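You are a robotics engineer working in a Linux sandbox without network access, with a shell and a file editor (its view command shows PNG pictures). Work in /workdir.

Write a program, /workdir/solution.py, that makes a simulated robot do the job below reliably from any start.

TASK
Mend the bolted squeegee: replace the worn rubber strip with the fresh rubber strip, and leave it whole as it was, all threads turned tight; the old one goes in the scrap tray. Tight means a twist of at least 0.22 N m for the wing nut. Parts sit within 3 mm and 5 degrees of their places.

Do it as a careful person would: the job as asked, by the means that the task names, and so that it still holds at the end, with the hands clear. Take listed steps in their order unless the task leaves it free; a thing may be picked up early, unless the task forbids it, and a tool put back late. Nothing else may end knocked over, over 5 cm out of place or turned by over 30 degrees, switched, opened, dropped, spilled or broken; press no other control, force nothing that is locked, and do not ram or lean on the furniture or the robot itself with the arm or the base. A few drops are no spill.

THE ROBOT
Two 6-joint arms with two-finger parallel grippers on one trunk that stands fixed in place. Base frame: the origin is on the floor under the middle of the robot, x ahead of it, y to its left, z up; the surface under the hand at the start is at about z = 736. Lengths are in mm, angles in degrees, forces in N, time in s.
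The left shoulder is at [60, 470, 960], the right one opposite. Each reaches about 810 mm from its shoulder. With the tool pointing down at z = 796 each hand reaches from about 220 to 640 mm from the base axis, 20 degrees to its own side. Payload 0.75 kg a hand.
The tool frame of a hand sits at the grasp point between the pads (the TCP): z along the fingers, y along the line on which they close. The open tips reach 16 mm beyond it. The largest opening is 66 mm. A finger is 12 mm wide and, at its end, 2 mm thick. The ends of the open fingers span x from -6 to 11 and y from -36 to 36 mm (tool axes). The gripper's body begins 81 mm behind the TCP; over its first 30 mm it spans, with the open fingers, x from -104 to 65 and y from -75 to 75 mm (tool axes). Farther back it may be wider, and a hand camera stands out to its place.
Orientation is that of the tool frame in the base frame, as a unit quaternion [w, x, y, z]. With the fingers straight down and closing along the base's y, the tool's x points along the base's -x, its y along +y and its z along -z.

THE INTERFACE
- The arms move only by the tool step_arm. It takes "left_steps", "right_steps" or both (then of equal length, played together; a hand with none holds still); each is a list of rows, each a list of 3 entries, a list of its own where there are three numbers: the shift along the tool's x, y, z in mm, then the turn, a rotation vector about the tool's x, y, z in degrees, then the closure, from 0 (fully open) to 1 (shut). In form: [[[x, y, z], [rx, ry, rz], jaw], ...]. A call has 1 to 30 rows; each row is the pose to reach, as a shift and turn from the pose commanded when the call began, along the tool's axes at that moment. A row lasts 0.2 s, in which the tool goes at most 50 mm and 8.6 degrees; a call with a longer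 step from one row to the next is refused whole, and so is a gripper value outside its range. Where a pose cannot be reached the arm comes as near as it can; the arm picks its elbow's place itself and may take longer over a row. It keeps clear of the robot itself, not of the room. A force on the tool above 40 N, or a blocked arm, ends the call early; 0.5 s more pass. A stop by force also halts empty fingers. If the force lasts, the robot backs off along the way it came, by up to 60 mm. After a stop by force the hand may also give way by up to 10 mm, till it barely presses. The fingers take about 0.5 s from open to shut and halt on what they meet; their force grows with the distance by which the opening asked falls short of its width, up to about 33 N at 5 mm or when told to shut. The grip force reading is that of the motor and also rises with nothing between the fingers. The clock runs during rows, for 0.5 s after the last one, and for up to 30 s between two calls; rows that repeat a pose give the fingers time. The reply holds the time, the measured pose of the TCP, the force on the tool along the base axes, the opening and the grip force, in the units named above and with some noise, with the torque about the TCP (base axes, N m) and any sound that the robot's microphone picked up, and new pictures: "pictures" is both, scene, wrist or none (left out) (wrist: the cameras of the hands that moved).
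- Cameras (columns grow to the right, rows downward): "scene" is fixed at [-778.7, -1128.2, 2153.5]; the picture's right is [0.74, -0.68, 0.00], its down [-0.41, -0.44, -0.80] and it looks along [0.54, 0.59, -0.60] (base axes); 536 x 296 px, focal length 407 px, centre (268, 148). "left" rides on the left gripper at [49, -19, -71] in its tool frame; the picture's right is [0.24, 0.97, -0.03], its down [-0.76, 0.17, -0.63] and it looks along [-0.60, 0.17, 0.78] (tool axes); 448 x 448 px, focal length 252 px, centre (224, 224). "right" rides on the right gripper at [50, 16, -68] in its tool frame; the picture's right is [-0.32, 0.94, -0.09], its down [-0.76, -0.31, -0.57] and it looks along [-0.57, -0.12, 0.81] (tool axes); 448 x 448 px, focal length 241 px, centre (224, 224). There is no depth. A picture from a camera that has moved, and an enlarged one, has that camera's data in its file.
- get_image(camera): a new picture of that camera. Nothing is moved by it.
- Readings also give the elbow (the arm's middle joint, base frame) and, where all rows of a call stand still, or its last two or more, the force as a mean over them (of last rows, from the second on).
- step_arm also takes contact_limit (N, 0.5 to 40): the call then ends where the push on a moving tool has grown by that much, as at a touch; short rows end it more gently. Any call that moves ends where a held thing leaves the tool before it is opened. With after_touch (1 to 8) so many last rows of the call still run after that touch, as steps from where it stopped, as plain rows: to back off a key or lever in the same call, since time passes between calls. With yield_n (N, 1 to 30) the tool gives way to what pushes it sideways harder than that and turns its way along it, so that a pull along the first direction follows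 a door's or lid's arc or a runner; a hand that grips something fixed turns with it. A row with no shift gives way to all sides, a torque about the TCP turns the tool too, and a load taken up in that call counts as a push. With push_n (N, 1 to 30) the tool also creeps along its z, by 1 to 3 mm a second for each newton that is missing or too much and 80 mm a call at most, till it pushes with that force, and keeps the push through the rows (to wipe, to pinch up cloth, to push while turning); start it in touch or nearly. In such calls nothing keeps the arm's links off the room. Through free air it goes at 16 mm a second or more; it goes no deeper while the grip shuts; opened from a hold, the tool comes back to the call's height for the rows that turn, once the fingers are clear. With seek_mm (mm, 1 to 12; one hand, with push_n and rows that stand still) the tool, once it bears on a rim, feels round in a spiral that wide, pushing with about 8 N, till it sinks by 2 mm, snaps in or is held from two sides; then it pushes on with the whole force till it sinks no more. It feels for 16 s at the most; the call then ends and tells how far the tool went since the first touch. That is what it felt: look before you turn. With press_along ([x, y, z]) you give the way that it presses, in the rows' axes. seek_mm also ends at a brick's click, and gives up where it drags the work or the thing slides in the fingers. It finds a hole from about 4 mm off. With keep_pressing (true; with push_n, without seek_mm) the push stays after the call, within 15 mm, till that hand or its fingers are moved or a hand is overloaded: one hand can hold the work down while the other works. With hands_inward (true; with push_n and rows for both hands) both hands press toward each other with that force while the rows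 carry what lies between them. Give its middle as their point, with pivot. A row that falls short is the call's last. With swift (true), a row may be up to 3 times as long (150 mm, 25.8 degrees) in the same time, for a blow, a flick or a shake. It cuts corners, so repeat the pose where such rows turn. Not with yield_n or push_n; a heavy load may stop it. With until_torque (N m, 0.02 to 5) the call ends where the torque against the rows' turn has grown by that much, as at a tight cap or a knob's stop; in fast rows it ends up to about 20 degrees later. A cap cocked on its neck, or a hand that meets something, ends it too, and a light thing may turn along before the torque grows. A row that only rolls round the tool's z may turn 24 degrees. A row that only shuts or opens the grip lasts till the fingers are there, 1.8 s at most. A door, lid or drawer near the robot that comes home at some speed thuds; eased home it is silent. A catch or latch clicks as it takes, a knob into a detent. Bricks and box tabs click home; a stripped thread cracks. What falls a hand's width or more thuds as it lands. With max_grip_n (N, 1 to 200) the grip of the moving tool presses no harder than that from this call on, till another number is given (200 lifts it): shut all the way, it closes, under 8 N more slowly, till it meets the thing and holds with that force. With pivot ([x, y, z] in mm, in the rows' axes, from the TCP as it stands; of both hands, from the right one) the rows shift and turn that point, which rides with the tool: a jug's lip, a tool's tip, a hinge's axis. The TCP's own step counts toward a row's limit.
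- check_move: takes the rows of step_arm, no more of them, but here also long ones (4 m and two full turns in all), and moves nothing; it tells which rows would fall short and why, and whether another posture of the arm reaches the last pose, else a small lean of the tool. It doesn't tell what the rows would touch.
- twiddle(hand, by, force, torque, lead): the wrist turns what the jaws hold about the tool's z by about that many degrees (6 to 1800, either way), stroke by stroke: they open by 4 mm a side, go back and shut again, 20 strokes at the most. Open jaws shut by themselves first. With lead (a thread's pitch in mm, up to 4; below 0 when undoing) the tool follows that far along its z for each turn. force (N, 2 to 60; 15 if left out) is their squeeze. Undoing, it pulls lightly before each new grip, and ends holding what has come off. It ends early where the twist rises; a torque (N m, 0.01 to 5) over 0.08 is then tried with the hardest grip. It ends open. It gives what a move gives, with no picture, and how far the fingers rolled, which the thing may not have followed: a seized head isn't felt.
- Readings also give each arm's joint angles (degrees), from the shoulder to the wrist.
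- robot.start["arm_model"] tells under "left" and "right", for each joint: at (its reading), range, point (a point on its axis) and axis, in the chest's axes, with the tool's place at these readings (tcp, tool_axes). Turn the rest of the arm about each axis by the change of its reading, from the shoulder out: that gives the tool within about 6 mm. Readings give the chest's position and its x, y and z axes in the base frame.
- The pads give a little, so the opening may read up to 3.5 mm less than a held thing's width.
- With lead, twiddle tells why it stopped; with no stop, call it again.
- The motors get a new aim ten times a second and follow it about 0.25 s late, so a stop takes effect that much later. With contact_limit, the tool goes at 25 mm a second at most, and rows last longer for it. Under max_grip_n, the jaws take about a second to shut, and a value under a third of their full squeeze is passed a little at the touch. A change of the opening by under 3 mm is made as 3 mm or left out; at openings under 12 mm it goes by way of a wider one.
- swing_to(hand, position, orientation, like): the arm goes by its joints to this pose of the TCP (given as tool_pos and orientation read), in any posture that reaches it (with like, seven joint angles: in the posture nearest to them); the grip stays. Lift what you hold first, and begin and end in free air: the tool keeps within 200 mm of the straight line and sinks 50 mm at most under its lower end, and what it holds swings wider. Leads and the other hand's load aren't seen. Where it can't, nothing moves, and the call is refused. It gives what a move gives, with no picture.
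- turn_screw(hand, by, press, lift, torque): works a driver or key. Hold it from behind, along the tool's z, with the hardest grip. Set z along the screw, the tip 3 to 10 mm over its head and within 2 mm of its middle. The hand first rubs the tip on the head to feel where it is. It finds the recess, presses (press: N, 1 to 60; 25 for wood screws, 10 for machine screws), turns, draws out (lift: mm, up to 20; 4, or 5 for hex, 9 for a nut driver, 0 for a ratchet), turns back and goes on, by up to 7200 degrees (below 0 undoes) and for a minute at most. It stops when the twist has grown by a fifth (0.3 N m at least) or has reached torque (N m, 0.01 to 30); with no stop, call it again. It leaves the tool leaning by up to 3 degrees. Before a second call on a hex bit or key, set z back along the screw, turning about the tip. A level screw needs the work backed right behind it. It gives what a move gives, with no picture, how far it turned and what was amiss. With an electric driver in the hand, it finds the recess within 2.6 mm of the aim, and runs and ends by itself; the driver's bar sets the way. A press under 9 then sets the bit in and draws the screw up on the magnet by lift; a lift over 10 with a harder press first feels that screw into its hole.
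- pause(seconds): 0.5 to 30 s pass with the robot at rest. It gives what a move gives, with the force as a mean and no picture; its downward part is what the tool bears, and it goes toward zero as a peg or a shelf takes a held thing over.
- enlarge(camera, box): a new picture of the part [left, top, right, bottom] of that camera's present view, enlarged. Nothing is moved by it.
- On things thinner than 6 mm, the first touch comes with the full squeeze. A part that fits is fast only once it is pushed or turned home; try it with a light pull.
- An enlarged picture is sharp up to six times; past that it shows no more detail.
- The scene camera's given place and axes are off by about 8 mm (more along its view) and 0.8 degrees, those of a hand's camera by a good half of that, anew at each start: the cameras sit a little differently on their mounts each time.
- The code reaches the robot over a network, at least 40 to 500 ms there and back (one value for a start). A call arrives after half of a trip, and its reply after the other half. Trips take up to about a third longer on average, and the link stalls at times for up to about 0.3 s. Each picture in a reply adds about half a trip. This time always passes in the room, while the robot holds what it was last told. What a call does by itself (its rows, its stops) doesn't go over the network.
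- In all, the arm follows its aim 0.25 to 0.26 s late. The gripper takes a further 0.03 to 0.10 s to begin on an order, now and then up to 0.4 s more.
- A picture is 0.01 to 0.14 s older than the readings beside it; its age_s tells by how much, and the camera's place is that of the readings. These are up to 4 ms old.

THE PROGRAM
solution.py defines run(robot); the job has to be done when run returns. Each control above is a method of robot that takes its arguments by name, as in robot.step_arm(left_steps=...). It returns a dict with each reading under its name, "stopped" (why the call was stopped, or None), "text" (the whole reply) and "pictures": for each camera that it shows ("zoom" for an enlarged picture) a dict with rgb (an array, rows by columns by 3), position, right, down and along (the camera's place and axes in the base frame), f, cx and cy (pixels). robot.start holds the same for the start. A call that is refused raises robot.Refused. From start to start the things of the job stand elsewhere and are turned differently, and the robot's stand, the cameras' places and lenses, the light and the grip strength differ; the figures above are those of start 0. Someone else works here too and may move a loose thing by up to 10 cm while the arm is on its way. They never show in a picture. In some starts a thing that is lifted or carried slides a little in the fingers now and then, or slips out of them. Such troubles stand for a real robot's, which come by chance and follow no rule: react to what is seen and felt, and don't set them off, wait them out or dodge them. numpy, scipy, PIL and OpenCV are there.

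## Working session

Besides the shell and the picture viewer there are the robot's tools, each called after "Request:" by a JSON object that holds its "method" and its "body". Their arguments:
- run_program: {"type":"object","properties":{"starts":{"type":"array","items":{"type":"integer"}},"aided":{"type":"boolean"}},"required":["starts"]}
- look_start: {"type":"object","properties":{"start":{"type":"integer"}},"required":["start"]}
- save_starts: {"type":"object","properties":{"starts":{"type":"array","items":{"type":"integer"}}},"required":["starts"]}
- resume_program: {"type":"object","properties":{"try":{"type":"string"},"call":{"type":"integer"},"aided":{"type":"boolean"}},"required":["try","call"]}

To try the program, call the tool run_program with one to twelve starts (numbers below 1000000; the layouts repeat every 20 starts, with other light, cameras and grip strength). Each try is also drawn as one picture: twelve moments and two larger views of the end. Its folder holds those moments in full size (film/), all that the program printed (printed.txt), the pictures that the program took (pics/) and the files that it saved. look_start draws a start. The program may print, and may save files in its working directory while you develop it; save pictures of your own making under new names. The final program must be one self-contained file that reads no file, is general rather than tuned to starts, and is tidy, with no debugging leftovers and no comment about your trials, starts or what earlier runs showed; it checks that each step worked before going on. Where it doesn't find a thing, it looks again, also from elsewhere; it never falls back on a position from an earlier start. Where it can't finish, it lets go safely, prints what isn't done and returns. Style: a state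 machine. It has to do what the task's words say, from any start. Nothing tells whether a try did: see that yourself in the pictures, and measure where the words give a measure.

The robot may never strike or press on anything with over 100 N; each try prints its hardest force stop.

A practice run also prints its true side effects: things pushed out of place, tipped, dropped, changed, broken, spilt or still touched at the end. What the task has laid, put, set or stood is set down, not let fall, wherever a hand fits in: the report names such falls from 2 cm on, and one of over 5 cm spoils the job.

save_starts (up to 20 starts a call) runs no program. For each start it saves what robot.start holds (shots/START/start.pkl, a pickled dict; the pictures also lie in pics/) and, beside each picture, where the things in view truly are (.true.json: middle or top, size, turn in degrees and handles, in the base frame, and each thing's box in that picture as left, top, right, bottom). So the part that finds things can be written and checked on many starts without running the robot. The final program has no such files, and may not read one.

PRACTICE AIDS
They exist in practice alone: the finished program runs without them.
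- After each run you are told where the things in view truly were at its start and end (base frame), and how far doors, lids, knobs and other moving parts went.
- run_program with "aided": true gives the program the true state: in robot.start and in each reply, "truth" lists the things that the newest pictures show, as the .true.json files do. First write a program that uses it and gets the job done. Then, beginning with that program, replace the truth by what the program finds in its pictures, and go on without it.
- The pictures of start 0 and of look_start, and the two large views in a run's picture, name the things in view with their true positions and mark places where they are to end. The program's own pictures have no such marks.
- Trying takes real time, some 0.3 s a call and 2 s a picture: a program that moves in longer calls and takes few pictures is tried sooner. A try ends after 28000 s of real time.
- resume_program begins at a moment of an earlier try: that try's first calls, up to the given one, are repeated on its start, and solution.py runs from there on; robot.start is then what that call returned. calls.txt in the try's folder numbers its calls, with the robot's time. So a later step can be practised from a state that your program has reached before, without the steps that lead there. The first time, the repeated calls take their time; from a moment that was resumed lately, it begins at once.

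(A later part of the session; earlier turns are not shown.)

```bash
cd /workdir && cat src/5_job.py
```

```text
# --------------------------------------------------------------------- job

CRUISE = 100.         # height of a travelling TCP over the table
STEADY, HOLD_DOWN, HOLD_FAST = 4., 12., 20.      # N that keep the squeegee from turning with a nut
TIGHT = .29           # N m beyond the wrist's own drag, with a margin over the .22 asked for
SETBACKS = 30


class Job:
    """The state machine. Each state is a method that does one step, checks it and returns the next state."""

    def __init__(self, robot):
        self.left, self.right = Arm(robot, "left"), Arm(robot, "right")
        self.scene = Scene()
        self.part = None
        self.surveyed = False
        self.setbacks = 0
        self.drags = [.15]

    # ---- looking

    def observe(self, thing, arm):
        """Looks at a thing, and once more, closer, if it doesn't show."""
        view = arm.look()
        if not self.scene.track(thing, view) and not self.scene.track(thing, arm.zoom(view, thing.pose[:3, 3], 160)):
            thing.lost = True
            raise Setback(f"the {thing.name} is not where it was")
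        return view

    def sight(self, thing):
        view = self.left.look()
        if not self.scene.locate(thing, view, [thing.pose], ROUGH):
            raise Setback(f"the {thing.name} is not where it was")
        return thing, self.left.angles, inv(view.eye) @ thing.pose

    def find(self, thing, arm, near=None):
        """Looks for a thing from one place after another, beginning near a given thing or where it was last."""
        scene, side = self.scene, np.sign(arm.points[0, 1])
        height = 120 if thing in scene.nuts else 240
        first = thing.pose[:2, 3] if thing.known else near.pose[:2, 3] if near else np.array([400, 180 * side])
        shifts = sorted(product(np.arange(-240, 241, height), repeat=2), key=lambda shift: norm(shift) - .1 * side * shift[1])
        for (x, y), yaw in product(shifts, (0, 60 * side)):
            place = first + (.7 * x, y)
            if 150 < place[0] < 620 and -150 < side * place[1] < 720:
                self.travel(arm, arm.in_reach(over(up(scene.table), (np.clip(place[0], 270, 480), place[1], height), yaw, 20)))
                if scene.search(thing, arm.look(), place, 1.15 * height):
                    thing.lost = False
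                    return
        raise Setback(f"the {thing.name} is nowhere to be seen")

    def find_again(self, thing):
        """Finds a lost thing: on the studs if it was there, or else wherever it has got to."""
        scene, arm = self.scene, self.arm_for(thing)
        if thing.carrier is scene.handle:
            self.find(scene.handle, arm)
            for yaw in (0, -60, 60):
                self.travel(arm, arm.in_reach(over(np.eye(4), thing.pose[:3, 3] + (0, 0, 60), yaw)))
                if scene.track(thing, arm.look()):
                    thing.lost = False
                    return
        if thing in scene.parts:
            thing.attach(None)
            thing.astray = True
            scene.bend(thing, RESTING / 2)
        self.find(thing, arm, scene.fresh if thing is scene.board else None)
        if thing in scene.parts and self.on_studs(thing):
            thing.attach(scene.handle)
            thing.astray = False

    def on_studs(self, part):
        local = inv(self.scene.handle.pose) @ part.pose
        square = part in self.scene.nuts or abs(wrap(heading(local), 180)) < 3
        return square and tilt(local) < 12 and norm(local[:2, 3] - part.seat[:2]) < 3 and local[2, 3] < part.seat[2] + 9

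    # ---- moving and holding

    def arm_for(self, thing):
        scene = self.scene
        far = thing is scene.worn and thing.carrier is not scene.handle and thing.pose[1, 3] < 0
        return self.right if far or thing is scene.tray else self.left

    def held(self, arm):
        return next((part for part in self.scene.parts if part.carrier is arm), None)

    def shortfall(self, thing):
        """The shift that a thing needs for the hand to work on it."""
        scene = self.scene
        places = [(-48, 0, 0)] + [nut.seat for nut in scene.nuts] if thing is scene.handle else [thing.hold]
        return max(map(self.arm_for(thing).shortfall, apply(thing.pose, places)), key=norm)

    def travel(self, arm, goal):
        """Goes up, across and down to the goal."""
        cruise = self.scene.table + CRUISE
        if norm(error(arm.pose, goal)[:2]) > 12:
            if arm.pose[2, 3] < cruise - 10:
                arm.rise(cruise - arm.pose[2, 3], 15)
            if goal[2, 3] < cruise - 10:
                arm.move(up(cruise - goal[2, 3]) @ goal)
        arm.move(goal, 25 if goal[2, 3] > cruise - 10 else 12)

    def withdraw(self, arm):
        self.travel(arm, over(up(self.scene.table), (300, .9 * arm.points[0, 1], 250)))

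    def grasp(self, part):
        """The tool's pose for taking a part."""
        return over(part.pose if part.astray else level(part.pose), part.hold + (0, 0, TIPS), part.yaw)

    def straddle(self, arm, thing, goal, opening):
        """Brings the open fingers round a thing, looking on the way. goal() is the tool's pose by the latest look."""
        arm.opening = min(opening, OPEN)
        self.travel(arm, up(30) @ goal())
        self.observe(thing, arm)
        arm.move(up(20) @ goal(), 8)
        arm.move(goal(), 6)
        self.observe(thing, arm)
        arm.settle(goal(), across=.7, yaw=1.)

    @staticmethod
    def close(arm, width):
        arm.grip(0)
        if not -6 < arm.gap - width < 2.5:
            raise Setback(f"the fingers shut on {arm.gap:.0f} mm, not on {width:.0f} mm")

    def tool_for(self, pose):
        """Where the tool stands when the held part has this pose."""
        return pose @ inv(self.part.local)

    def lift_off(self):
        """Lifts the gripped part off the studs, and puts it back if the squeegee does not stay behind."""
        scene, arm, part, handle = self.scene, self.left, self.part, self.scene.handle
        start, before = arm.pose, level(handle.pose)
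        step, wiggle = (2, 0) if part in scene.nuts else (1, 1.5) if part is scene.bar else (.3, 4)
        clear = before[2, 3] + STUD_TOP * scene.scale + 6 - part.pose[2, 3]
        part.attach(arm)
        scene.bend(part, HANGING)
        # A strip that is held by its bend leans, so that the drooping end does not bind on its stud.
        tip = part.pose @ frame((0, 100 * scene.scale, 0))
        leaning = tip @ frame(turn=(-3.5 * np.sign(part.hold[1]), 0, 0)) @ inv(tip) @ start
        if part.hold[1]:
            arm.move(leaning, step, wiggle)
        for height in (clear / 2, clear + 4) if part in (scene.worn, scene.fresh) else (clear,):
            arm.move(up(height) @ leaning, step, wiggle)
            if not scene.stands(arm.look(), part.pose):
                handle.put(before)
                arm.move(start, 1, wiggle / 2)
                if arm.pose[2, 3] < start[2, 3] + .6 * clear - 3:
                    scene.seat(part)
                handle.lost = True
                raise Setback(f"the squeegee came along with the {part.name}")

    # ---- turning nuts

    def face_nut(self, way):
        """Straddles the nut with room for a half turn: way is 1 to screw on, -1 to undo. Gives the wrist's angle."""
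        arm, nut = self.left, self.part
        square = arm.handier(self.grasp(nut) @ spin(heading(nut.local)), 90 * way)
        wrist = way * np.clip(way * arm.wrist(square) + (0, 35, -35)[self.setbacks % 3], 25, 150)
        facing = square @ spin(arm.wrist(square) - wrist)
        self.straddle(arm, nut, lambda: frame(self.grasp(nut)[:3, 3], rotvec(facing)), nut.width + 12)
        return wrist

    def stroke(self, way, wrist):
        """Takes the nut by its wing tips and turns it to half a turn from the given wrist angle."""
        arm, nut = self.left, self.part
        grasp = self.grasp(nut)
        phase = heading(inv(arm.pose) @ grasp)
        arm.settle(grasp @ spin(-phase), across=1., height=1.8, lean=1.5, yaw=5.)
        lead_in = way * ((way * phase + 15) % 180 - 15)
        if abs(lead_in) > 3:
            arm.roll(lead_in)
        self.close(arm, nut.width)
        arm.press(STEADY)
        arm.roll(arm.angles[5] - wrist + 180 * way)
        if way > 0:
            self.drags.append(arm.twist())
        arm.press(0)

    def swing_back(self, wrist):
        """Opens, turns back and gives the nut's height over its seat."""
        arm, nut = self.left, self.part
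        arm.grip(nut.width + 12)
        arm.roll(arm.angles[5] - wrist)
        self.observe(nut, arm)
        return nut.local[2, 3] - nut.seat[2]

    def bear_on_hub(self, way, force):
        """Takes the straddled nut by its hub, for a strong twist, and holds the squeegee down through it."""
        arm, nut = self.left, self.part
        grasp = arm.handier(self.grasp(nut) @ spin(90), 75 * way)
        arm.roll(arm.angles[5] - arm.wrist(grasp))
        arm.settle(grasp @ frame((-2, 0, 2)), across=.8, lean=1.5, yaw=5.)
        self.close(arm, HUB_WIDTH * self.scene.scale)
        arm.press(force)

    def wrench(self):
        """Turns the nut on in short steps till it is firm, or the wrist has to go back. Gives the twist on it."""
        arm, twists = self.left, [0.]
        drag, end = np.median(self.drags), max(arm.angles[5] - 150, -125)
        while twists[-1] < TIGHT / 2:
            if arm.angles[5] < end:
                return 0.
            arm.roll(14)
            twists.append(arm.twist() - drag)
        arm.press(HOLD_FAST)
        for _ in range(6):
            arm.roll(6)
            twists.append(arm.twist() - drag)
            if np.mean(twists[-2:]) > 1.25 * TIGHT:
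                break
        return np.mean(twists[-2:])

    # ---- states

    def survey(self):
        """Finds the things, and from several views of them their size and the left arm's true posture."""
        scene, arm = self.scene, self.left
        self.withdraw(self.right)
        self.find(scene.handle, arm)
        sights, measured = [], False
        for place, yaw in (((10, 0, 150), 0), ((0, -60, 100), 0), ((0, -30, 100), -70), ((0, 60, 100), -70), ((0, 60, 100), 20)):
            arm.move(arm.in_reach(over(level(scene.handle.pose), place, yaw)))
            measured = measured or arm.find_camera()
            sights.append(self.sight(scene.handle))
        self.find(scene.fresh, arm)
        for place, yaw in (((0, 0, 110), 0), ((-12, 40, 70), -80)):
            arm.move(arm.handier(arm.in_reach(over(level(scene.fresh.pose), place, yaw))))
            sights.append(self.sight(scene.fresh))
        offsets, factor, poses, left_over = calibrate(arm, sights)
        if not measured or left_over > 2 + self.setbacks / 3:
            raise Setback("the views of the table do not agree")
        arm.correct(offsets)
        scene.resize(factor)
        for thing, pose in poses.items():
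            thing.put(pose)
        scene.table = scene.handle.pose[2, 3]
        self.surveyed = scene.board.lost = scene.tray.lost = True
        return self.choose

    def choose(self):
        """Picks the next step from where the parts are."""
        scene, handle = self.scene, self.scene.handle
        for thing in scene.things:
            if thing.lost and not isinstance(thing.carrier, Arm):
                self.find_again(thing)
                if not self.held(self.right) and self.arm_for(thing) is self.right:
                    self.withdraw(self.right)
        dismantling = scene.worn.carrier is handle
        if dismantling:
            due = next(part for part in (*scene.nuts, scene.bar, scene.worn) if part.carrier is handle)
        else:
            due = next((part for part in scene.parts if not self.done(part)), None)
        self.part = self.held(self.right) or self.held(self.left) or next((part for part in scene.parts if part.astray), due)

        if self.part is None:
            return self.inspect
        if self.part.carrier is self.right:
            return self.scrap
        if self.part.carrier is self.left:
            if self.part is not due or self.part.lost or self.part.astray or norm(self.shortfall(handle)) > 15:
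                return self.park
            return self.hand_over if due is scene.worn else self.fit_on
        if self.shortfall(handle).any() or self.shortfall(self.part).any():
            return self.draw_near
        if self.part.carrier is handle and self.part in scene.nuts:
            return self.unscrew if dismantling or self.part.astray else self.screw_on
        return self.pick

    def done(self, part):
        if part is self.scene.worn:
            return part.carrier is self.scene.tray
        return part.carrier is self.scene.handle and (part.tight or part not in self.scene.nuts)

    def draw_near(self):
        """Slides the squeegee or the next part, with the tool leaning toward it, till the upright tool reaches it."""
        scene, handle = self.scene, self.scene.handle
        thing = handle if self.part.carrier is handle or self.shortfall(handle).any() else self.part
        arm, shift = self.arm_for(thing), self.shortfall(thing)
        if thing is handle:
            end = np.sign(shift @ handle.pose[:3, 1])
            width, grasp = 31.5 * scene.scale, over(np.eye(4), np.multiply((60.2, 55 * end, 32), scene.scale), -90 * end, -15)
        else:
            tips = frame(apply(thing.pose, thing.hold))
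            lean = frame(turn=np.cross((0, 0, 1), unit(shift)) * min(1 + norm(shift) / 2, 25))
            width, grasp = thing.width, inv(level(thing.pose)) @ arm.handier(up(-2) @ tips @ lean @ inv(tips) @ self.grasp(thing))
        self.straddle(arm, thing, lambda: level(thing.pose) @ grasp, width + 15)
        self.close(arm, width + 1)
        thing.lost = True
        slide = frame(unit(shift) * min(norm(shift) + (20 if thing is handle else 6), 45))
        arm.move(slide @ arm.pose, 5)
        thing.put(slide @ thing.pose)
        arm.grip(width + 12)
        arm.rise(40)
        if scene.track(thing, arm.look()):
            thing.lost = False
        return self.choose

    def unscrew(self):
        """Turns a nut up till it rises no more, and lifts it off."""
        scene, arm, nut = self.scene, self.left, self.part
        nut.astray = nut.tight = False
        rise = PITCH * scene.scale / 2
        wrist = self.face_nut(-1)
        heights = [nut.local[2, 3] - nut.seat[2]]
        if heights[0] < 2:
            self.bear_on_hub(-1, HOLD_FAST)
            arm.roll(-120, 12)
            arm.press(0)
            heights = [self.swing_back(wrist)]
        while True:
            self.stroke(-1, wrist)
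            lags = rise * np.arange(len(heights)) - heights
            if len(heights) > 2 and heights[-1] > 4 and lags[-2:].mean() - np.median(lags[-8:-2]) > rise:
                break
            if len(heights) > 24:
                raise Setback("the wing nut does not come up its stud")
            heights.append(self.swing_back(wrist))
        nut.thread = np.mean(heights[-2:])
        nut.put(frame(nut.pose[:3, 3] * (0, 0, 1) + arm.pose[:3, 3] * (1, 1, 0), (0, 0, heading(arm.pose))))
        self.lift_off()
        return self.choose

    def pick(self):
        """Takes up a part, with the wrist turned so that it can also set it on the studs."""
        scene, part = self.scene, self.part
        arm = self.arm_for(part)

        def strain(turn):
            grasp = self.grasp(part) @ spin(turn)
            seated = self.left.in_reach(level(scene.handle.pose) @ frame(part.seat) @ inv(part.pose) @ grasp)
            return max(abs(arm.wrist(grasp)), abs(arm.wrist(seated)) if part in (scene.fresh, scene.bar) else 0)

        if part is scene.worn:
            # A short strip comes off best by its bend, a long one by its middle; the two are tried in turn.
            by_bend = part.carrier is scene.handle and (scene.scale < 1.03) != part.tries % 2
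            part.hold[1] = (BENDS[int(scene.scale > 1.05)] - 2.5) * scene.scale * by_bend
        part.tries += 1
        offset = spin(min((0, 180), key=strain)) @ frame((0 if part in scene.nuts else -PAD[0], 0, 0))
        self.straddle(arm, part, lambda: self.grasp(part) @ offset, part.width + 14)
        self.close(arm, part.width)
        if part.carrier is scene.handle:
            self.lift_off()
        else:
            part.attach(arm)
            scene.bend(part, HANGING)
            arm.rise(25, 4)
        part.astray = False
        if part in (scene.worn, scene.fresh):
            scene.find_bend(part, arm.look())
        self.observe(part, arm)
        return self.choose

    def park(self):
        """Sets the held part down on its spot on the parts board."""
        scene, arm, part = self.scene, self.left, self.part

        def goal(turn):
            return self.tool_for(level(scene.board.pose) @ frame(part.spot, (0, 0, turn)))

        turn = min((0, 180), key=lambda turn: abs(arm.wrist(goal(turn))))
        self.travel(arm, arm.in_reach(frame(scene.board.pose[:3, 3] + (0, 0, 140), rotvec(goal(turn))) @ frame((30, 0, 0))))
        self.observe(scene.board, arm)
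        self.travel(arm, up(25) @ goal(turn))
        scene.track(part, arm.look())
        arm.move(up(10) @ goal(turn), 8)
        arm.move(up(-.5) @ goal(turn), 2)
        part.attach(None)
        part.lost = part.astray = False
        scene.bend(part, RESTING)
        arm.grip(part.width + 10)
        arm.rise(30)
        self.observe(part, arm)
        return self.choose

    def hand_over(self):
        """Holds the worn strip on edge between the arms, where the right hand takes it beside the left."""
        scene, left, right, worn = self.scene, self.left, self.right, self.part
        right.grip(OPEN)
        right.move(over(up(scene.table), (300, -330, 250)))
        right.find_camera()
        place = (350, 0, scene.table + 180)
        offer = left.handier(frame(place, (90, 0, 0)))
        self.travel(left, frame((0, 120, 0)) @ over(np.eye(4), place, heading(left.pose) + 180))
        left.move(frame((0, 120, 0)) @ offer)
        left.move(offer)
        scene.bend(worn, FLAT)
        self.observe(worn, left)
        taken_at = apply(inv(worn.local), PAD)[1]
        hold = frame((worn.hold[0], taken_at - 28 * np.sign(taken_at), 10 * scene.scale - TIPS), (0, 0, 90))
        hold = inv(worn.pose) @ right.handier(worn.pose @ hold) @ frame((-PAD[0], 0, 0))
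        right.move(worn.pose @ hold @ up(-120))
        for distance in (70, 25):
            right.move(worn.pose @ hold @ up(-distance))
            if not scene.locate(worn, right.look(), [worn.pose], ROUGH):
                raise Setback("the right hand does not see the worn strip")
        right.move(worn.pose @ hold @ up(-15), 8)
        right.move(worn.pose @ hold, 5)
        right.settle(worn.pose @ hold, 1.2, 1.2, 1.5, 1.5)
        self.close(right, worn.width)
        worn.attach(right)
        left.grip(OPEN)
        left.move(left.pose @ up(-120))
        self.withdraw(left)
        return self.scrap

    def scrap(self):
        """Lays the worn strip in the tray."""
        scene, arm, worn = self.scene, self.right, self.part
        middle = frame(worn.shape[0].middle)
        upside_down = worn.local[2, 2] > 0

        def goal(turn):
            lying = frame((0, 0, TRAY_FLOOR + 7), (0, 0, turn)) @ frame(turn=(0, 180 * upside_down, 0))
            return self.tool_for(level(scene.tray.pose) @ lying @ inv(middle))

        turn = min((0, 180), key=lambda turn: abs(arm.wrist(arm.in_reach(goal(turn)))))
        arm.move(arm.in_reach(up(160) @ goal(turn)))
        scene.bend(worn, -HANGING if upside_down else HANGING)
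        for height in (100, 50):
            arm.move(arm.in_reach(up(height) @ goal(turn)))
            scene.track(worn, self.observe(scene.tray, arm))
        arm.move(up(38) @ goal(turn), 8)
        arm.move(goal(turn), 5)
        worn.attach(None)
        worn.put(worn.pose @ middle @ frame(turn=(180 * upside_down, 0, 0)) @ inv(middle))
        worn.lost, worn.astray = False, True
        scene.bend(worn, FLAT)
        arm.grip(worn.width + 7)
        arm.rise(90)
        self.observe(worn, arm)
        if norm(apply(inv(scene.tray.pose) @ worn.pose, middle[:3, 3]) - (0, 0, TRAY_FLOOR)) > 22:
            raise Setback("the worn strip does not lie in the tray")
        worn.attach(scene.tray)
        worn.astray = False
        self.withdraw(arm)
        return self.choose

    def fit_on(self):
        """Lowers the held part over the studs. A nut is also given its first turn."""
        scene, arm, part = self.scene, self.left, self.part
        nut, turn = part in scene.nuts, 0.
        top = (STUD_TOP + 6 * (part is scene.fresh)) * scene.scale
        bottom = part.seat[2] + part.thread

        def goal(height, aside=0.):
            return self.tool_for(level(scene.handle.pose) @ frame((aside, part.seat[1], height), (0, 0, turn)))

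        if nut:
            turn = wrap(150 - 25 * (self.setbacks % 3) - arm.wrist(goal(top)))
        self.travel(arm, goal(top + 14, 0 if nut else -36))
        self.observe(part, arm)
        self.observe(scene.handle, arm)
        arm.move(goal(top + 5), 8)
        for _ in range(2):
            arm.settle(goal(top + 5), yaw=.3)
            scene.track(scene.handle, self.observe(part, arm))
        arm.settle(goal(top + 5), yaw=.3)
        arm.move(goal(bottom), .8, 1.5)
        arm.press(STEADY if nut else 2 * STEADY)
        for angle in (arm.angles[5] + 140,) if nut else (3, -6, 6, -3):
            arm.roll(angle)
        above = (inv(scene.handle.pose) @ part.pose)[2, 3] - bottom
        arm.press(0)
        if above > (2.5 if nut else 5):
            self.lift_off()
            raise Setback(f"the {part.name} does not go onto the studs")
        scene.seat(part)
        arm.grip(part.width + 12)
        arm.rise(30)
        self.observe(part, arm)
        return self.choose if nut else self.check_seat

    def check_seat(self):
        """Looks whether the strip or the bar lies flat on the studs from end to end."""
        scene, arm, part = self.scene, self.left, self.part
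        for y in (-55, 55):
            self.travel(arm, arm.handier(arm.in_reach(over(level(scene.handle.pose), (0, y, CRUISE)))))
            view = self.observe(scene.handle, arm)
            pose, share = fit([view], part.shape, part.pose, HELD[0], scene.others(part), HELD[1])
            if share < part.sure or abs(error(part.pose, pose)).max() > 3:
                part.astray = True
                raise Setback(f"the {part.name} does not lie flat on the studs")
        return self.choose

    def screw_on(self):
        """Runs a nut down by its wings, and tightens it by its hub."""
        scene, arm, nut = self.scene, self.left, self.part
        fall = PITCH * scene.scale / 2
        wrist = self.face_nut(1)
        heights = [nut.local[2, 3] - nut.seat[2]]
        while np.median((heights - fall * np.arange(len(heights))[::-1])[-5:]) > 1.4:
            if len(heights) > 6 and np.mean(heights[-7:-5]) - np.mean(heights[-2:]) < 2 * fall:
                nut.astray = True
                raise Setback("the wing nut does not run down its stud")
            self.stroke(1, wrist)
            heights.append(self.swing_back(wrist))
        for _ in range(8):
            self.bear_on_hub(1, HOLD_DOWN)
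            twist = self.wrench()
            arm.press(0)
            if self.swing_back(wrist) < 1.5 and twist >= TIGHT:
                nut.tight = True
                return self.choose
        raise Setback("the wing nut does not get tight")

    def inspect(self):
        """Looks the mended squeegee over, and takes the hand away."""
        scene, arm = self.scene, self.left
        self.travel(arm, arm.in_reach(over(level(scene.handle.pose), (0, 0, 130))))
        self.observe(scene.handle, arm)
        self.withdraw(arm)
        print("Done: the fresh strip is clamped, the wing nuts are tight and the worn strip is in the scrap tray.")

    def recover(self):
        """Notes what the hands still hold, and gets them clear of the work and of each other."""
        for arm in (self.right, self.left):
            part = self.held(arm)
            if part and abs(arm.gap - part.width) > 6:
                part.lost = True
                if arm.gap < 2.5:
                    part.attach(None)
            if not self.held(arm):
                arm.grip(max(arm.opening, arm.gap + 12 * (arm.opening == 0), 46))
            if arm.pose[2, 2] > -.5:
                arm.move(arm.pose @ up(-60))
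                self.withdraw(arm)
            elif arm is self.right and not self.held(arm):
                self.withdraw(arm)
            else:
                arm.rise(max(0., self.scene.table + CRUISE - arm.pose[2, 3]))
        return self.choose if self.surveyed else self.survey

    def give_up(self):
        """Sets down what is held, takes the hands away and tells what is not done."""
        for arm, set_down in ((self.right, self.scrap), (self.left, self.park)):
            self.part = self.held(arm)
            with suppress(Setback, arm.robot.Refused):
                if self.part:
                    set_down()
            with suppress(Setback, arm.robot.Refused):
                if self.held(arm):
                    arm.rise(self.scene.table + 65 - arm.pose[2, 3], 5)
            with suppress(Setback, arm.robot.Refused):
                arm.grip(OPEN)
                self.withdraw(arm)
        for part in self.scene.parts:
            if not self.done(part):
                print(f"Not done: the {part.name} is not", "in the scrap tray." if part is self.scene.worn else "fast in its place.")


def run(robot):
    job = Job(robot)
    state = job.survey
    while state:
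        try:
            state = state()
        except (Setback, robot.Refused) as trouble:
            print(f"Setback in {state.__name__}: {trouble}")
            job.setbacks += 1
            state = job.recover if job.setbacks < SETBACKS else job.give_up
```

```bash
cd /workdir && cat dev/harness.py dev/sub.py dev/lg.py dev/mm.py dev/raw.py; ls runs; ls dev
```

```text
import sys,pickle,time,traceback,os,types,io
sys.path.insert(0,'/workdir/dev')
from base import Log
import numpy as np, cv2
import main as M
from main import inv,rotvec,heading,level,error,apply
np.set_printoptions(precision=1,suppress=True,linewidth=220)
STATES='survey unscrew pick park hand_over scrap fit_on screw_on tighten finish recover draw_near stand_up check_seat inspect give_up'.split()
def overlay(view,solids,pose,others,k=2):
    im=cv2.resize(view.rgb.astype(np.uint8),None,fx=k,fy=k,interpolation=cv2.INTER_CUBIC)
    try:
        P,px,n,a,b=view.edges(solids,pose,others,3);seen,w=view.match(px,n,a,b,3);good=(w>.3)&(abs(((seen-px)*n).sum(1))<1.2)
        for p,g in zip(px,good): cv2.circle(im,tuple(np.round(((p+.5)*k-.5)*8).astype(int)),9,(0,255,255) if g else (255,0,0),-1,cv2.LINE_AA,3)
    except Exception: pass
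    return im
class P(pickle.Pickler):
    def persistent_id(s,o): return 'robot' if isinstance(o,Log) else None
def go(robot,resume=None,exp=None):
    real=sys.stdout;sys.stdout=open('out.txt','w',buffering=1);R=Log(robot);G={};os.makedirs('st',exist_ok=True);fits=open('fits.pkl','wb')
    def wrap(cls,name,after):
        f=getattr(cls,name)
        def g(*a,**k):
            n=R.n;r=f(*a,**k);after(r,n,*a,**k);return r
        g.__name__=name;setattr(cls,name,g)
    wrap(M.Arm,'move',lambda r,n,s,goal,*a,**k:print(R.n,s.side[0],'move',goal[:3,3],'err',error(s.pose,goal),'q5',round(s.angles[5])))
    wrap(M.Arm,'settle',lambda r,n,s,goal,*a,**k:R.n>n and print(R.n,s.side[0],'settle',R.n-n,error(s.pose,goal)))
    wrap(M.Arm,'grip',lambda r,n,s,o,*a,**k:print(R.n,s.side[0],'grip',round(o),s.gap))
    wrap(M.Arm,'roll',lambda r,n,s,o,*a,**k:print(R.n,'roll',round(o),'q5',round(s.angles[5]),'tw %.2f %.2f'%(s.torque,s.twist()),s.pose[:3,3],s.gap))
    wrap(M.Arm,'press',lambda r,n,s,o,*a,**k:print(R.n,'press',o,s.pose[:3,3]))
    wrap(M.Arm,'find_camera',lambda r,n,s:print(R.n,'camera',r,s.camera[:3,3]))
    wrap(M,'calibrate',lambda r,n,*a:print('CAL',r[0],round(r[1],3),'left over',round(r[3],2)))
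    def bf(r,n,views,solids,guesses,*a): G['fit']=(r,views,solids,guesses,a)
    wrap(M,'best_fit',bf)
    def loc(r,n,s,thing,view,*a,**k):
        (pose,share),views,solids,guesses,st=G['fit']
        if pose is None: print(R.n,'  SEE',thing.name,'no guess');return
        g=min(guesses,key=lambda g:np.abs(error(g,pose)).sum())
        print(R.n,'  SEE',thing.name,'%.2f'%share,'' if r else 'FAIL',pose[:3,3],'h %.1f'%heading(pose),'d',error(g,pose),('loc '+str(thing.local[:3,3])) if thing.carrier else '')
        pickle.dump((R.n,thing.name,cv2.imencode('.jpg',overlay(views[0],solids,pose,st[1])[...,::-1],[1,80])[1],share,pose,views[0].eye,guesses,st[0],st[2:],[[([(x.points.astype('f4'),x.stuff,x.traced) for x in so],T) for so,T in B] for B in([(solids,pose)],st[1],views[0].fingers)]),fits);fits.flush()
    wrap(M.Scene,'locate',loc)
    get=R.get_image
    def gi(**k):
        o=get(**k)
        if 'truth' in o: print(R.n,'    true',' '.join('%s%s/%.0f/%s'%(x['name'][:2],[round(c) for c in x['centre']],x['yaw'],x.get('tilt')) for x in o['truth'] if x['name'][:2] in('wi','cl','fr','wo','bo')))
        return o
    R.get_image=gi
    for name in STATES:
        if hasattr(M.Job,name):
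            def mk(name,f):
                def g(s,*a):
                    print(R.n,'=== STATE',name,s.part and s.part.name)
                    with open(f'st/{R.n}.pkl','wb') as h: P(h).dump((s.__dict__,name))
                    try: return f(s,*a)
                    except M.Setback as e: print(R.n,'!!! SETBACK',name,e);real.write(f'{R.n} {name}: {str(e)[4:40]}; ');raise
                g.__name__=name;return g
            setattr(M.Job,name,mk(name,getattr(M.Job,name)))
    if resume:
        u=pickle.Unpickler(open(resume,'rb'));u.persistent_load=lambda i:R;d,name=u.load();R.n=int(os.path.basename(resume)[:-4])
        M.Job.__init__=lambda s,r:s.__dict__.update(d);sv=M.Job.survey
        def first(s): M.Job.survey=sv;return getattr(s,name)
        M.Job.survey=first
    t=time.process_time();M.SETBACKS=int(open('/workdir/dev/limit').read())
    try:
        if exp:
            import importlib;j=M.Job(R);importlib.import_module(exp).go(j,R)
        else: M.run(R)
    except Exception: traceback.print_exc(file=sys.stdout);real.write("")
    print('END cpu',time.process_time()-t);real.write(os.popen('tail -n 2 out.txt | head -n 1').read()[:60])
import glob
def sub(a,b,n=1):
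    hits=[f for f in sorted(glob.glob('/workdir/src/*.py')) if a in open(f).read()]
    assert len(hits)==1,(hits,a)
    s=open(hits[0]).read();assert n==0 or s.count(a)==n,(s.count(a),a);open(hits[0],'w').write(s.replace(a,b))
def method(name,text,indent=4):
    import re
    pat=re.compile(r'^'+' '*indent+r'def '+name+r'\(.*?(?=^ {0,%d}[^\s]|\Z)'%indent,re.S|re.M)
    hits=[f for f in sorted(glob.glob('/workdir/src/*.py')) if pat.search(open(f).read())]
    assert len(hits)==1,(hits,name)
    s=open(hits[0]).read();assert len(pat.findall(s))==1,name
    old=pat.search(s).group(0);tail=old[len(old.rstrip('\n')):]
    open(hits[0],'w').write(pat.sub(lambda m:(text.strip('\n')+tail) if text.strip() else '',s))
import sys,glob,re
d=glob.glob(f'/workdir/runs/{int(sys.argv[1]):03d}_start{sys.argv[2]}')[0];a,b=map(int,sys.argv[3].split('-'));keep=sys.argv[4].split(',') if len(sys.argv)>4 else []
for l in open(d+'/out.txt'):
    m=re.match(r'(\d+) ',l)
    if m and a<=int(m.group(1))<=b:
        if '  true' in l:
            t=[x for x in re.findall(r'\w\w\[.*?\]/\S+',l) if x[:2] in keep]
            if t: print('     ',*t)
        else: print(re.sub(r' +',' ',l.rstrip())[:230])
# mm.py cols size run:start:ids[o] ...   (o = overlay)
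import sys; sys.path.insert(0,'/workdir/dev')
from ov import *
ims=[];lab=[]
for a in sys.argv[3:]:
    r,s,ids=a.split(':');o=ids.endswith('o');ids=ids.rstrip('o')
    ids=[i for x in ids.split(',') for i in range(int(x.split('-')[0]),int(x.split('-')[-1])+1)];d=rundir(r,s)
    if o:
        for f in fits(d):
            if f[0] in ids: ims.append(cv2.imdecode(f[2],1)[...,::-1]);lab.append('s%s %d %s %.2f'%(s,f[0],f[1],f[3]))
    else:
        for x in pics(d):
            if x[0] in ids: ims.append(x[2]['rgb']);lab.append(f's{s} {x[0]}')
mont(ims,int(sys.argv[1]),int(sys.argv[2]),lab)
import sys; sys.path.insert(0,'/workdir/dev')
from show import *
L=load(rundir(sys.argv[1],sys.argv[2]));a,b=map(int,sys.argv[3].split('-'));h=sys.argv[4] if len(sys.argv)>4 else 'left'
for i in range(a,b+1):
    n,kw,o,t=L[i]
    if 't' in o: print(i,n[:5],o['t'],o[h+'_tool_pos'],'F',o[h+'_ft_force'],'T',o[h+'_wrist_torque'],'gap',o[h+'_finger_gap'],o[h+'_finger_force'],'q5',o[h+'_joint angles'][-1],o['stopped'] or '',{k:v for k,v in o.items() if not k.startswith(('left_','right_','chest')) and k not in('t','text','truth','pictures','stopped')} or '')
020_start0
021_start0
021_start13
021_start14
021_start6
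022_start6
023_start6
024_start1
024_start14
024_start16
024_start19
024_start6
024_start8
025_start16
026_start14
027_start16
028_start21
028_start26
028_start28
028_start34
028_start36
028_start39
__pycache__
ba.py
base.py
core.py
crop.py
e1.py
e2.py
e3.py
e4.py
harness.py
lag.pkl
lagdata.py
lagplot.py
lg.py
limit
main.py
mm.py
o.pkl
o2.pkl
old.py
ov.py
raw.py
rp.py
show.py
spins.py
sub.py
t1.py
t10.py
t11.py
t12.py
t13.py
t14.py
t2.py
t20.py
t21.py
t3.py
t4.py
t5.py
t6.py
t7.py
t8.py
t9.py
vis.py
```

```bash
cd /workdir && cat dev/rp.py dev/t21.py dev/e3.py dev/spins.py; df -h /workdir | tail -1; du -sh runs
```

```text
# replay recorded fits:  cases(runs,name,every)
import sys; sys.path.insert(0,'/workdir/dev')
from ov import *
import main as M
def cases(d,name,every=1,remap=None):
    P={i:p for i,c,p,l in pics(d)}
    F=[f for f in fits(d) if f[1]==name and f[0] in P][::every]
    for f in F:
        n,_,_,share,pose,eye,guesses,spread,rest,B=f
        mk=lambda b:[([M.Solid(p,(remap(p,s) if remap else s),t) for p,s,t in so],T) for so,T in b]
        own,others,fing=map(mk,B)
        yield n,M.View(P[n],eye,fing),own[0][0],guesses,spread,others,rest[0],share,pose
from rp import *
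from harness import overlay
def remap(p,s): return M.STUD if s==M.STEEL and len(p)>40 else s
ims=[];lab=[]
for n,v,so,g,sp,oth,re,sh,pose in cases(rundir(24,6),'squeegee',1,remap):
    if n in (635,651):
        p,s=M.best_fit([v],so,g,sp,oth,re);ims.append(overlay(v,so,p,oth,3)[:800,500:1300]);lab.append('%d %.2f'%(n,s))
    if n>651: break
mont(ims,2,640,lab)
from main import *
from e2 import tr
def go(j,R):
    s,L=j.scene,j.left
    j.part=w=s.worn
    for y,pitch,lean,amp in TR:
        print('TRIAL',y,pitch,lean,amp)
        # tool x along the strip's +y or -y; pad centre (tool x=4.5, z=13) at y
        c=[level(w.pose)@frame((w.hold[0],y*s.scale,5.),(pitch,0,0))@frame(turn=(0,0,a))@frame(turn=(0,180,0))@frame((-4.5,0,-12)) for a in (90,-90)]
        off=inv(level(w.pose))@min(c,key=lambda g:abs(L.wrist(g)))
        print(off[:3,0])
        j.straddle(L,w,lambda:level(w.pose)@off,w.width+14);j.close(L,w.width);T0=L.pose
        piv=level(w.pose)@frame((0,100*np.sign(y)*s.scale,0))
        T1=piv@frame(turn=(-lean*np.sign(y),0,0))@inv(piv)@T0
        for h in (5,14,22):
            L.move(up(h)@T1,.5,amp)
            print(h,error(T0,L.pose),end='')
            if tr(R)>3: break
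        L.move(T1,1.,2);L.move(T0,1.,2)
        L.grip(58);L.rise(30)
TR=((30.5,0,3.5,0),(30.5,0,3.5,1.5),(28.5,0,3.5,0),(28.5,0,3.5,4),(31,-30,3.5,0),(31,-30,3.5,2),(29,-30,3.5,2),(31,30,3.5,2))
TR=((0,0,0,0),(0,0,0,4),(19,0,2,0),(19,0,3.5,4),(17,0,2,4))
go0=go
def go(j,R):
    go0(j,R)
    s,L,Rr=j.scene,j.left,j.right
    j.part=s.fresh
    try: j.pick()
    except Setback as e: print(e)
    j.travel(L,over(up(s.table),(330,100,130),0))
    L.look()
    print([x for x in R.r.get_image(camera='left')['truth'] if x['name'][:2]=='fr'])
    Rr.move(over(up(s.table),(300,-300,260)))
    Rr.move(Rr.handier(frame((330,-100,s.table+130),(-100,0,0))))
    v=Rr.look()
    Rr.zoom(v,s.fresh.pose[:3,3],140)
import sys,glob,re
for d in sorted(glob.glob(f'/workdir/runs/{int(sys.argv[1]):03d}_start*')):
    last=None;out=[]
    for l in open(d+'/out.txt'):
        m=re.match(r'(\d+) +SEE squeegee \S+ +\[(.*?)\] h (\S+)',l)
        if m:
            p=[float(x) for x in m.group(2).split()];h=float(m.group(3))
            if last and (abs((h-last[1]+180)%360-180)>5 or abs(p[0]-last[0][0])+abs(p[1]-last[0][1])>16) and int(m.group(1))>40: out.append('%s:%.0f/%.0f,%.0f'%(m.group(1),(h-last[1]+180)%360-180,p[0]-last[0][0],p[1]-last[0][1]))
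            last=p,h
    print(d.split('_')[-1],*out)
/dev/vda        252G  4.3G   77G   6% /
2.9G	runs
```

```bash
cd /workdir && python3 dev/lg.py 28 21 735-810 fr,bo; ls runs/028_start21/st | tr '\n' ' '
```

```text
735 r move [ 458. -243.3 901.4] err [-0.1 0.4 0.9 0. -0.2 -0.1] q5 -66
736 r move [ 458. -243.3 841.4] err [ 0.8 0.6 -0.5 -0.1 -0.1 -0.1] q5 -66
      bo[419, 41, 751]/-120/0 fr[395, 336, 753]/-94/0
737 SEE scrap tray 0.79 [ 470.9 -274.8 719.3] h 5.0 d [ 9.3 1. -0.8 -0. 0.1 -0.9]
737 SEE worn strip 0.64 FAIL [ 473.5 -274.7 835.8] h 6.1 d [ 0.2 0.3 -0.5 0.6 -0.7 0.1] loc [ 32.6 -12.8 5.7]
737 SEE worn strip 0.66 [ 472.8 -275.9 830.7] h 5.6 d [-0.5 -0.9 -5.6 4. -2.3 -0.4] loc [ 33.5 -12.3 11.3]
738 r move [ 468.5 -240.8 794.6] err [ 0.4 1.5 0.6 0.2 -0.1 -0.1] q5 -64
      bo[419, 41, 751]/-120/0 fr[395, 336, 753]/-94/0
739 SEE scrap tray 0.89 [ 471.7 -265.9 724.4] h 5.5 d [ 0.8 8.9 5.2 -2.1 -0.1 0.5]
739 SEE worn strip 0.47 FAIL [ 483.7 -275.9 783.4] h 5.9 d [ 0.6 -0.7 -1.1 0.7 0.4 0.8] loc [ 33.5 -12.3 11.3]
739 SEE worn strip 0.60 [ 482.7 -269.3 797.3] h 5.1 d [-0.5 2.9 4.5 6. 0.3 -0.7] loc [ 28.4 -11.8 -1.9]
740 r move [ 469.5 -237.6 779.4] err [-0.8 0.4 0.2 0.2 -0. -0.2] q5 -73
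741 r move [ 469.5 -237.6 741.4] err [-4.1 -1.5 -9.8 -0.2 0.7 0.1] q5 -74
742 r grip 57 57.1
743 r move [ 474. -235.8 841.4] err [-0.4 0.8 -0.3 0.3 -0.1 -0.2] q5 -72
      bo[419, 41, 751]/-120/0 fr[395, 336, 753]/-94/0
744 SEE worn strip 0.42 FAIL [ 485.5 -260.8 741.6] h 9.5 d [-3. 2.3 1. 4.6 5.5 4. ]
745 SEE worn strip 0.92 [ 489.3 -269.6 731.7] h 7.6 d [ 0.8 -6.4 -8.9 -2. 0.4 2.2]
746 r move [ 300. -423. 973.8] err [-0.2 -1.3 -0.4 0.1 0.2 -0. ] q5 12
746 === STATE pick fresh strip
747 l move [393.9 333.9 823.8] err [-0.5 -1.1 1.8 0. -0.3 -0.3] q5 -72
748 l move [393.9 333.9 793.4] err [ 0.5 -0.9 2.8 0.1 -0.3 -0.1] q5 -73
      bo[419, 41, 751]/-120/0 fr[395, 336, 753]/-94/0
749 SEE fresh strip 0.97 [407. 337.8 746.4] h -4.1 d [ 0.2 0.3 1.1 0.2 -0. 0. ]
750 l move [394.1 334.2 784.5] err [-0.2 -0.3 2.8 0.1 0. -0.1] q5 -73
751 l move [394.1 334.2 764.5] err [ 0.7 -0.8 2.5 0. -0.2 -0. ] q5 -73
      bo[419, 41, 751]/-120/0 fr[395, 336, 753]/-94/0
752 SEE fresh strip 0.97 [406.6 337.9 746.4] h -4.1 d [-0.4 0.1 0. 0.2 -0.1 0. ]
758 l settle 6 [ 0.1 0.6 -0.2 0.5 -0.7 -0.1]
759 l grip 0 50.2
760 l move [394.1 334.4 789.7] err [-1.7 0.3 1.3 0.1 0.2 -0. ] q5 -74
      bo[419, 41, 751]/-120/0 fr[397, 336, 773]/-94/1
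      bo[419, 41, 751]/-120/0 fr[397, 336, 773]/-94/1
762 SEE fresh strip 0.97 [409.1 337.9 770.6] h -4.4 d [ 0.7 0.4 0.5 0.2 -1.2 -0.3] loc [ 4.9 13.1 17.6]
762 === STATE fit_on fresh strip
763 l move [395.8 334.1 823.8] err [-1. 0.3 1.3 -0.1 -0.1 0.1] q5 -74
764 l move [348.4 79.2 823.8] err [ 1.9 -1.4 2.2 -0.1 -0.2 -0. ] q5 -68
765 l move [348.4 79.2 805.1] err [ 0.9 -1.7 2.3 -0.1 -0.1 0.2] q5 -68
      bo[419, 41, 751]/-120/0 fr[349, 83, 788]/-120/3
766 SEE fresh strip 0.94 [360.9 78.6 784.7] h -30.0 d [ 0.3 -0.2 -0. -1.5 -2.7 0.1] loc [ 4.9 13.5 17.6]
      bo[419, 41, 751]/-120/0 fr[349, 83, 788]/-120/3
767 SEE squeegee 0.88 [392.9 59. 724.9] h -29.9 d [ 0. -0.2 0.3 -0. -0.2 -0. ]
768 l move [380.2 60.9 797.1] err [ 0.5 -0.7 1.9 -0.1 -0.2 -0. ] q5 -70
773 l settle 5 [-0.3 0.2 -0.7 0. -0.2 -0. ]
      bo[419, 41, 751]/-120/0 fr[381, 63, 784]/-120/1
774 SEE fresh strip 0.94 [393.1 58.7 779.1] h -29.8 d [ 0. -0. 0.2 -0.2 -0.3 0. ] loc [ 4.9 13.5 17.5]
774 SEE squeegee 0.87 [392.7 59.2 724.6] h -29.7 d [-0.1 0.2 -0.3 0. 0. 0.2]
776 l settle 2 [-0.1 -0.1 0.8 0. 0. -0. ]
      bo[419, 41, 751]/-120/0 fr[380, 63, 782]/-120/0
777 SEE fresh strip 0.94 [392.9 59.3 777.2] h -29.7 d [-0. -0. 0. 0. 0. 0.] loc [ 4.9 13.5 17.4]
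777 SEE squeegee 0.86 [392.9 59.2 724.5] h -29.7 d [ 0.1 -0. -0.1 0. 0. -0. ]
780 l move [380.3 61. 755.9] err [ -4.4 4.3 -14.6 1.1 0.6 -0.4] q5 -70
781 press 8.0 [384.6 56.8 769.9]
782 roll 3 q5 -71 tw 0.52 0.47 [384.3 57.1 769.9] 24.9
783 roll -6 q5 -69 tw -0.41 -0.41 [384.2 57.2 769.8] 24.9
784 roll 6 q5 -71 tw 0.52 0.48 [384.1 57.3 769.6] 24.9
785 roll -3 q5 -70 tw -0.01 -0.01 [384.3 57.3 769.1] 24.9
786 press 0 [384.3 57.3 769.1]
788 l move [384.3 57.3 780.1] err [-1. 0.2 1.2 -0. -0. -0.5] q5 -70
      bo[409, 40, 756]/-128/6 fr[386, 59, 783]/-118/2
789 SEE squeegee 0.09 FAIL [391.8 59.7 724.2] h -31.1 d [-1.1 0.5 -0.3 0. 0. -1.4]
789 SEE squeegee 0.60 [390.1 61.7 721.4] h -38.8 d [-3.2 2.1 -3.1 0. 0.3 -3.1]
792 l move [384.3 57.3 795.2] err [ 0.2 -1.2 4.6 -0.5 -0.3 -0.2] q5 -70
      bo[404, 43, 762]/-131/14 fr[386, 60, 796]/-119/1
793 SEE squeegee 0.71 FAIL [387.2 65.8 719.9] h -40.8 d [-2.9 4. -1.6 0.1 -0. -2. ]
793 SEE squeegee 0.72 [387.6 66.2 719.7] h -41.1 d [-2.5 4.4 -1.7 0. 0.1 -2.3]
795 l move [384.3 57.3 769.1] err [ 0.5 -0.8 -3.5 -0. -0.2 0.2] q5 -71
795 !!! SETBACK fit_on the squeegee came along with the fresh strip
795 === STATE recover fresh strip
796 r grip 57 57.1
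797 r move [ 300. -423. 973.8] err [ 1. -0.2 0.1 0.2 -0. 0.2] q5 12
798 l grip 46 47.6
799 l move [383.8 57.8 823.8] err [ 0. 0.3 0.4 -0. -0. 0.2] q5 -70
800 l move [370.5 82. 963.8] err [-0.9 -0.5 2.4 -0.2 -0. 0. ] q5 47
      bo[408, 38, 751]/-132/0 fr[362, 81, 957]/0/23
801 SEE squeegee 0.23 FAIL [444.7 201.1 722.4] h 76.2 d [-1. 5. -1.4 -0.1 -0. -3.8]
802 l move [392.9 59.2 963.8] err [-0.8 -0.7 1.1 -0.1 0.3 0.1] q5 100
      bo[408, 38, 751]/-132/0 fr[388, 51, 958]/60/23
803 SEE squeegee 0.20 FAIL [382.2 239.3 721.2] h 130.8 d [-9.7 -4.8 -2.6 -0. -0.1 0.8]
804 l move [392.9 299.2 963.8] err [ 1.2 -1.1 3.8 -0.3 -0. -0.1] q5 22
      bo[408, 38, 751]/-132/0 fr[383, 298, 955]/0/23
805 SEE squeegee 0.23 FAIL [368.3 258.4 723.3] h -86.6 d [ 9.4 -2.4 -0.5 0. -0.1 -6.6]
806 l move [392.9 299.2 963.8] err [ 0.2 -1. 1.9 -0.2 -0.1 0.3] q5 70
      bo[408, 38, 751]/-132/0 fr[388, 291, 957]/60/23
807 SEE squeegee 0.22 FAIL [391.8 208.7 724. ] h -27.0 d [ 0.1 1.5 0.2 -0.1 0. 3. ]
808 l move [270. 59.2 963.8] err [-2.3 1.2 2.7 -0.2 0.1 -0.1] q5 55
      bo[408, 38, 751]/-132/0 fr[264, 58, 958]/0/22
809 SEE squeegee 0.23 FAIL [364.9 178.9 722.9] h 76.3 d [12.3 2.5 -0.9 0.2 0.1 -3.7]
810 l move [270. 59.2 963.8] err [-1. -1.2 -0.1 -0.1 0.1 0.2] q5 108
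190.pkl 196.pkl 2.pkl 229.pkl 235.pkl 268.pkl 279.pkl 301.pkl 31.pkl 311.pkl 325.pkl 479.pkl 490.pkl 648.pkl 659.pkl 679.pkl 690.pkl 711.pkl 733.pkl 746.pkl 762.pkl 795.pkl 823.pkl 847.pkl 859.pkl 865.pkl 867.pkl 
```

```bash
cd /workdir && python3 dev/lg.py 28 26 465-500 cl,bo | head -60; cat dev/base.py | head -50
```

```text
470 l settle 6 [-0.1 0.3 0.2 0.1 -0.3 -0.2]
471 l grip 0 21.9
473 l move [395.8 130.9 789.2] err [-1.2 -0.4 0.5 -0.1 0.2 -0. ] q5 78
      bo[418, 106, 750]/-143/0 cl[401, 129, 778]/-143/0
474 SEE squeegee 0.69 FAIL [392.5 128.8 727.1] h -53.3 d [ 0.4 0.4 -1. -0. -0.1 -0.4]
474 SEE squeegee 0.70 [392.3 128.6 727.1] h -53.4 d [ 0.1 0.1 -1. 0. -0.1 -0.5]
      bo[418, 106, 750]/-143/0 cl[401, 128, 778]/-143/0
475 SEE clamp bar 0.95 [393. 128.8 770.2] h -53.1 d [-0.3 -0.2 -0.7 0.3 0.4 -0.2] loc [ 4.7 0.4 18.4]
475 === STATE park clamp bar
477 !!! SETBACK park stopped in row 4 (left hand): the held thing left the tool; the commanded pose is now the measured one
477 === STATE recover clamp bar
478 r grip 66 66.0
479 r move [ 300. -423. 977.4] err [ 1.2 0.5 1.3 0.2 -0.3 -0. ] q5 11
480 l grip 46 45.9
481 l move [396.3 131.7 827.4] err [ 0. -0.2 0.5 -0.1 -0. 0.1] q5 78
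482 l move [392.4 129. 967.4] err [ 0.2 0.8 0.4 0. 0.3 -0. ] q5 38
      bo[418, 106, 750]/-143/0 cl[401, 128, 755]/-143/0
483 SEE clamp bar no guess
484 l move [392.4 129. 967.4] err [ 0.6 -0.6 -0.2 -0.4 -0.1 0.3] q5 89
      bo[418, 106, 750]/-143/0 cl[401, 128, 755]/-143/0
485 SEE clamp bar 0.12 FAIL [233.1 238.5 737.2] h 41.2 d [ 2.4 -0.9 -0.7 4.1 4. 1.1]
486 l move [392.4 369. 967.4] err [-0.5 -0.2 2.8 -0.1 -0.2 -0.2] q5 10
      bo[418, 106, 750]/-143/0 cl[401, 128, 755]/-143/0
487 SEE clamp bar 0.28 FAIL [294.4 530.5 737.6] h 177.1 d [ 0.6 -0.2 -0.2 -0.2 0.2 -2.9]
488 l move [392.4 369. 967.4] err [ 0.6 -0.6 1.3 -0.1 -0.2 0. ] q5 58
      bo[418, 106, 750]/-143/0 cl[401, 128, 755]/-143/0
489 SEE clamp bar 0.00 FAIL [573.7 550.4 737.9] h 150.0 d [ 0. 0. 0. 0. 0. -0.]
490 l move [270. 129. 967.4] err [-0.7 1. 0.7 0.1 0.2 0.1] q5 45
      bo[418, 106, 750]/-143/0 cl[401, 128, 755]/-143/0
491 SEE clamp bar 0.05 FAIL [377.8 145.1 737.7] h -48.2 d [-0.3 0.3 -0.1 -0.5 0.3 1.8]
492 l move [270. 129. 967.4] err [ 0.1 -0.7 -0.1 -0.3 0.1 -0.1] q5 98
      bo[418, 106, 750]/-143/0 cl[401, 128, 755]/-143/0
493 SEE clamp bar 0.26 FAIL [279.4 353.3 737.6] h -3.1 d [-0.2 -0.5 -0.3 1.1 -0. -3.1]
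494 l move [435.2 160.3 967.4] err [ 1.5 0.1 0.7 -0.1 -0.1 -0.3] q5 33
      bo[418, 106, 750]/-143/0 cl[401, 128, 755]/-143/0
495 SEE clamp bar 0.43 FAIL [758.1 250.7 738.5] h -78.4 d [ 0.6 -0.6 0.6 1.3 -2.8 1.6]
496 l move [480. 129. 967.4] err [ 0.7 -1.1 0.3 -0.2 -0.2 -0.1] q5 88
      bo[418, 106, 750]/-143/0 cl[401, 128, 755]/-143/0
497 SEE clamp bar 0.32 FAIL [663.9 -9. 738.5] h 175.0 d [ 1. -0. 0.6 -2.9 1.2 5. ]
498 l move [298.8 24.7 967.4] err [-0.7 0.1 0.8 -0.1 0.3 -0.3] q5 54
      bo[418, 106, 750]/-143/0 cl[401, 128, 755]/-143/0
499 SEE clamp bar 0.00 FAIL [431.8 86.2 737.9] h 130.0 d [ 0. 0. 0. 0. 0. -0.]
500 l move [336.9 -32. 967.4] err [-0.3 -0.9 2.3 -0.4 -0.1 -0.2] q5 110
import numpy as np, pickle, os, time
from scipy.spatial.transform import Rotation as Rot
np.set_printoptions(precision=2,suppress=True,linewidth=200)
def q2R(q): return Rot.from_quat([q[1],q[2],q[3],q[0]]).as_matrix()
def R2q(R):
    x,y,z,w=Rot.from_matrix(R).as_quat(); return [float(w),float(x),float(y),float(z)]
def rv2R(v): return Rot.from_rotvec(v,degrees=True).as_matrix()
def R2rv(R): return Rot.from_matrix(R).as_rotvec(degrees=True)
def mk(R=np.eye(3),p=(0,0,0)):
    T=np.eye(4);T[:3,:3]=R;T[:3,3]=p;return T
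inv=np.linalg.inv
DOWN=np.diag([-1.,1,-1])
def pose(p,yaw,pitch=0):
    return mk(rv2R([0,0,yaw])@rv2R([0,pitch,0])@DOWN,p)
IDX=[0,1,3,4,5,6]
class Kin:
    def __init__(s,start,h):
        m=start['arm_model'][h]; c=np.array(start['chest position'])
        s.q0=np.array(m['at'])[IDX]; s.pt=np.array(m['point'])[IDX]+c; a=np.array(m['axis'])[IDX]; s.ax=a/np.linalg.norm(a,axis=1)[:,None]
        s.rng=np.array(m['range'])[IDX]
        s.T0=mk(Rot.from_matrix(np.array(m['tool_axes']).T).as_matrix(),np.array(m['tcp'])+c)
    def fk(s,q,jac=False):
        T=np.eye(4);A=[];P=[]
        for a,p,d in zip(s.ax,s.pt,q-s.q0):
            A.append(T[:3,:3]@a);P.append(T[:3,:3]@p+T[:3,3])
            R=rv2R(a*d);T=T@mk(R,p-R@p)
        T=T@s.T0
        if not jac: return T
        A=np.array(A);P=np.array(P)
        return T,np.vstack([np.cross(A,T[:3,3]-P).T*np.pi/180,A.T])
    def ik(s,T,q):
        q=np.array(q,float)
        for i in range(50):
            F,J=s.fk(q,True); e=np.r_[T[:3,3]-F[:3,3],R2rv(T[:3,:3]@F[:3,:3].T)]
            if np.abs(e).max()<1e-3: break
            d=np.linalg.solve(J.T@J+1e-4*np.eye(6),J.T@e); q+=d*min(1,20/np.abs(d).max())
        return q
class Log:
    def __init__(s,robot): s.r=robot;s.start=robot.start;s.Refused=robot.Refused;s.f=open('log.pkl','wb');pickle.dump(('start',{},robot.start,{}),s.f);s.n=0;s.tag={}
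    def __getattr__(s,n):
        def f(**kw):
            t=time.time();o=getattr(s.r,n)(**kw);s.n+=1;s.tag['real']=time.time()-t;pickle.dump((n,kw,o,dict(s.tag)),s.f);s.f.flush();return o
        return f
def load(d):
    L=[]
    with open(d+'/log.pkl','rb') as f:
        while True:
            try:L.append(pickle.load(f))
            except Exception:break
    return L
```

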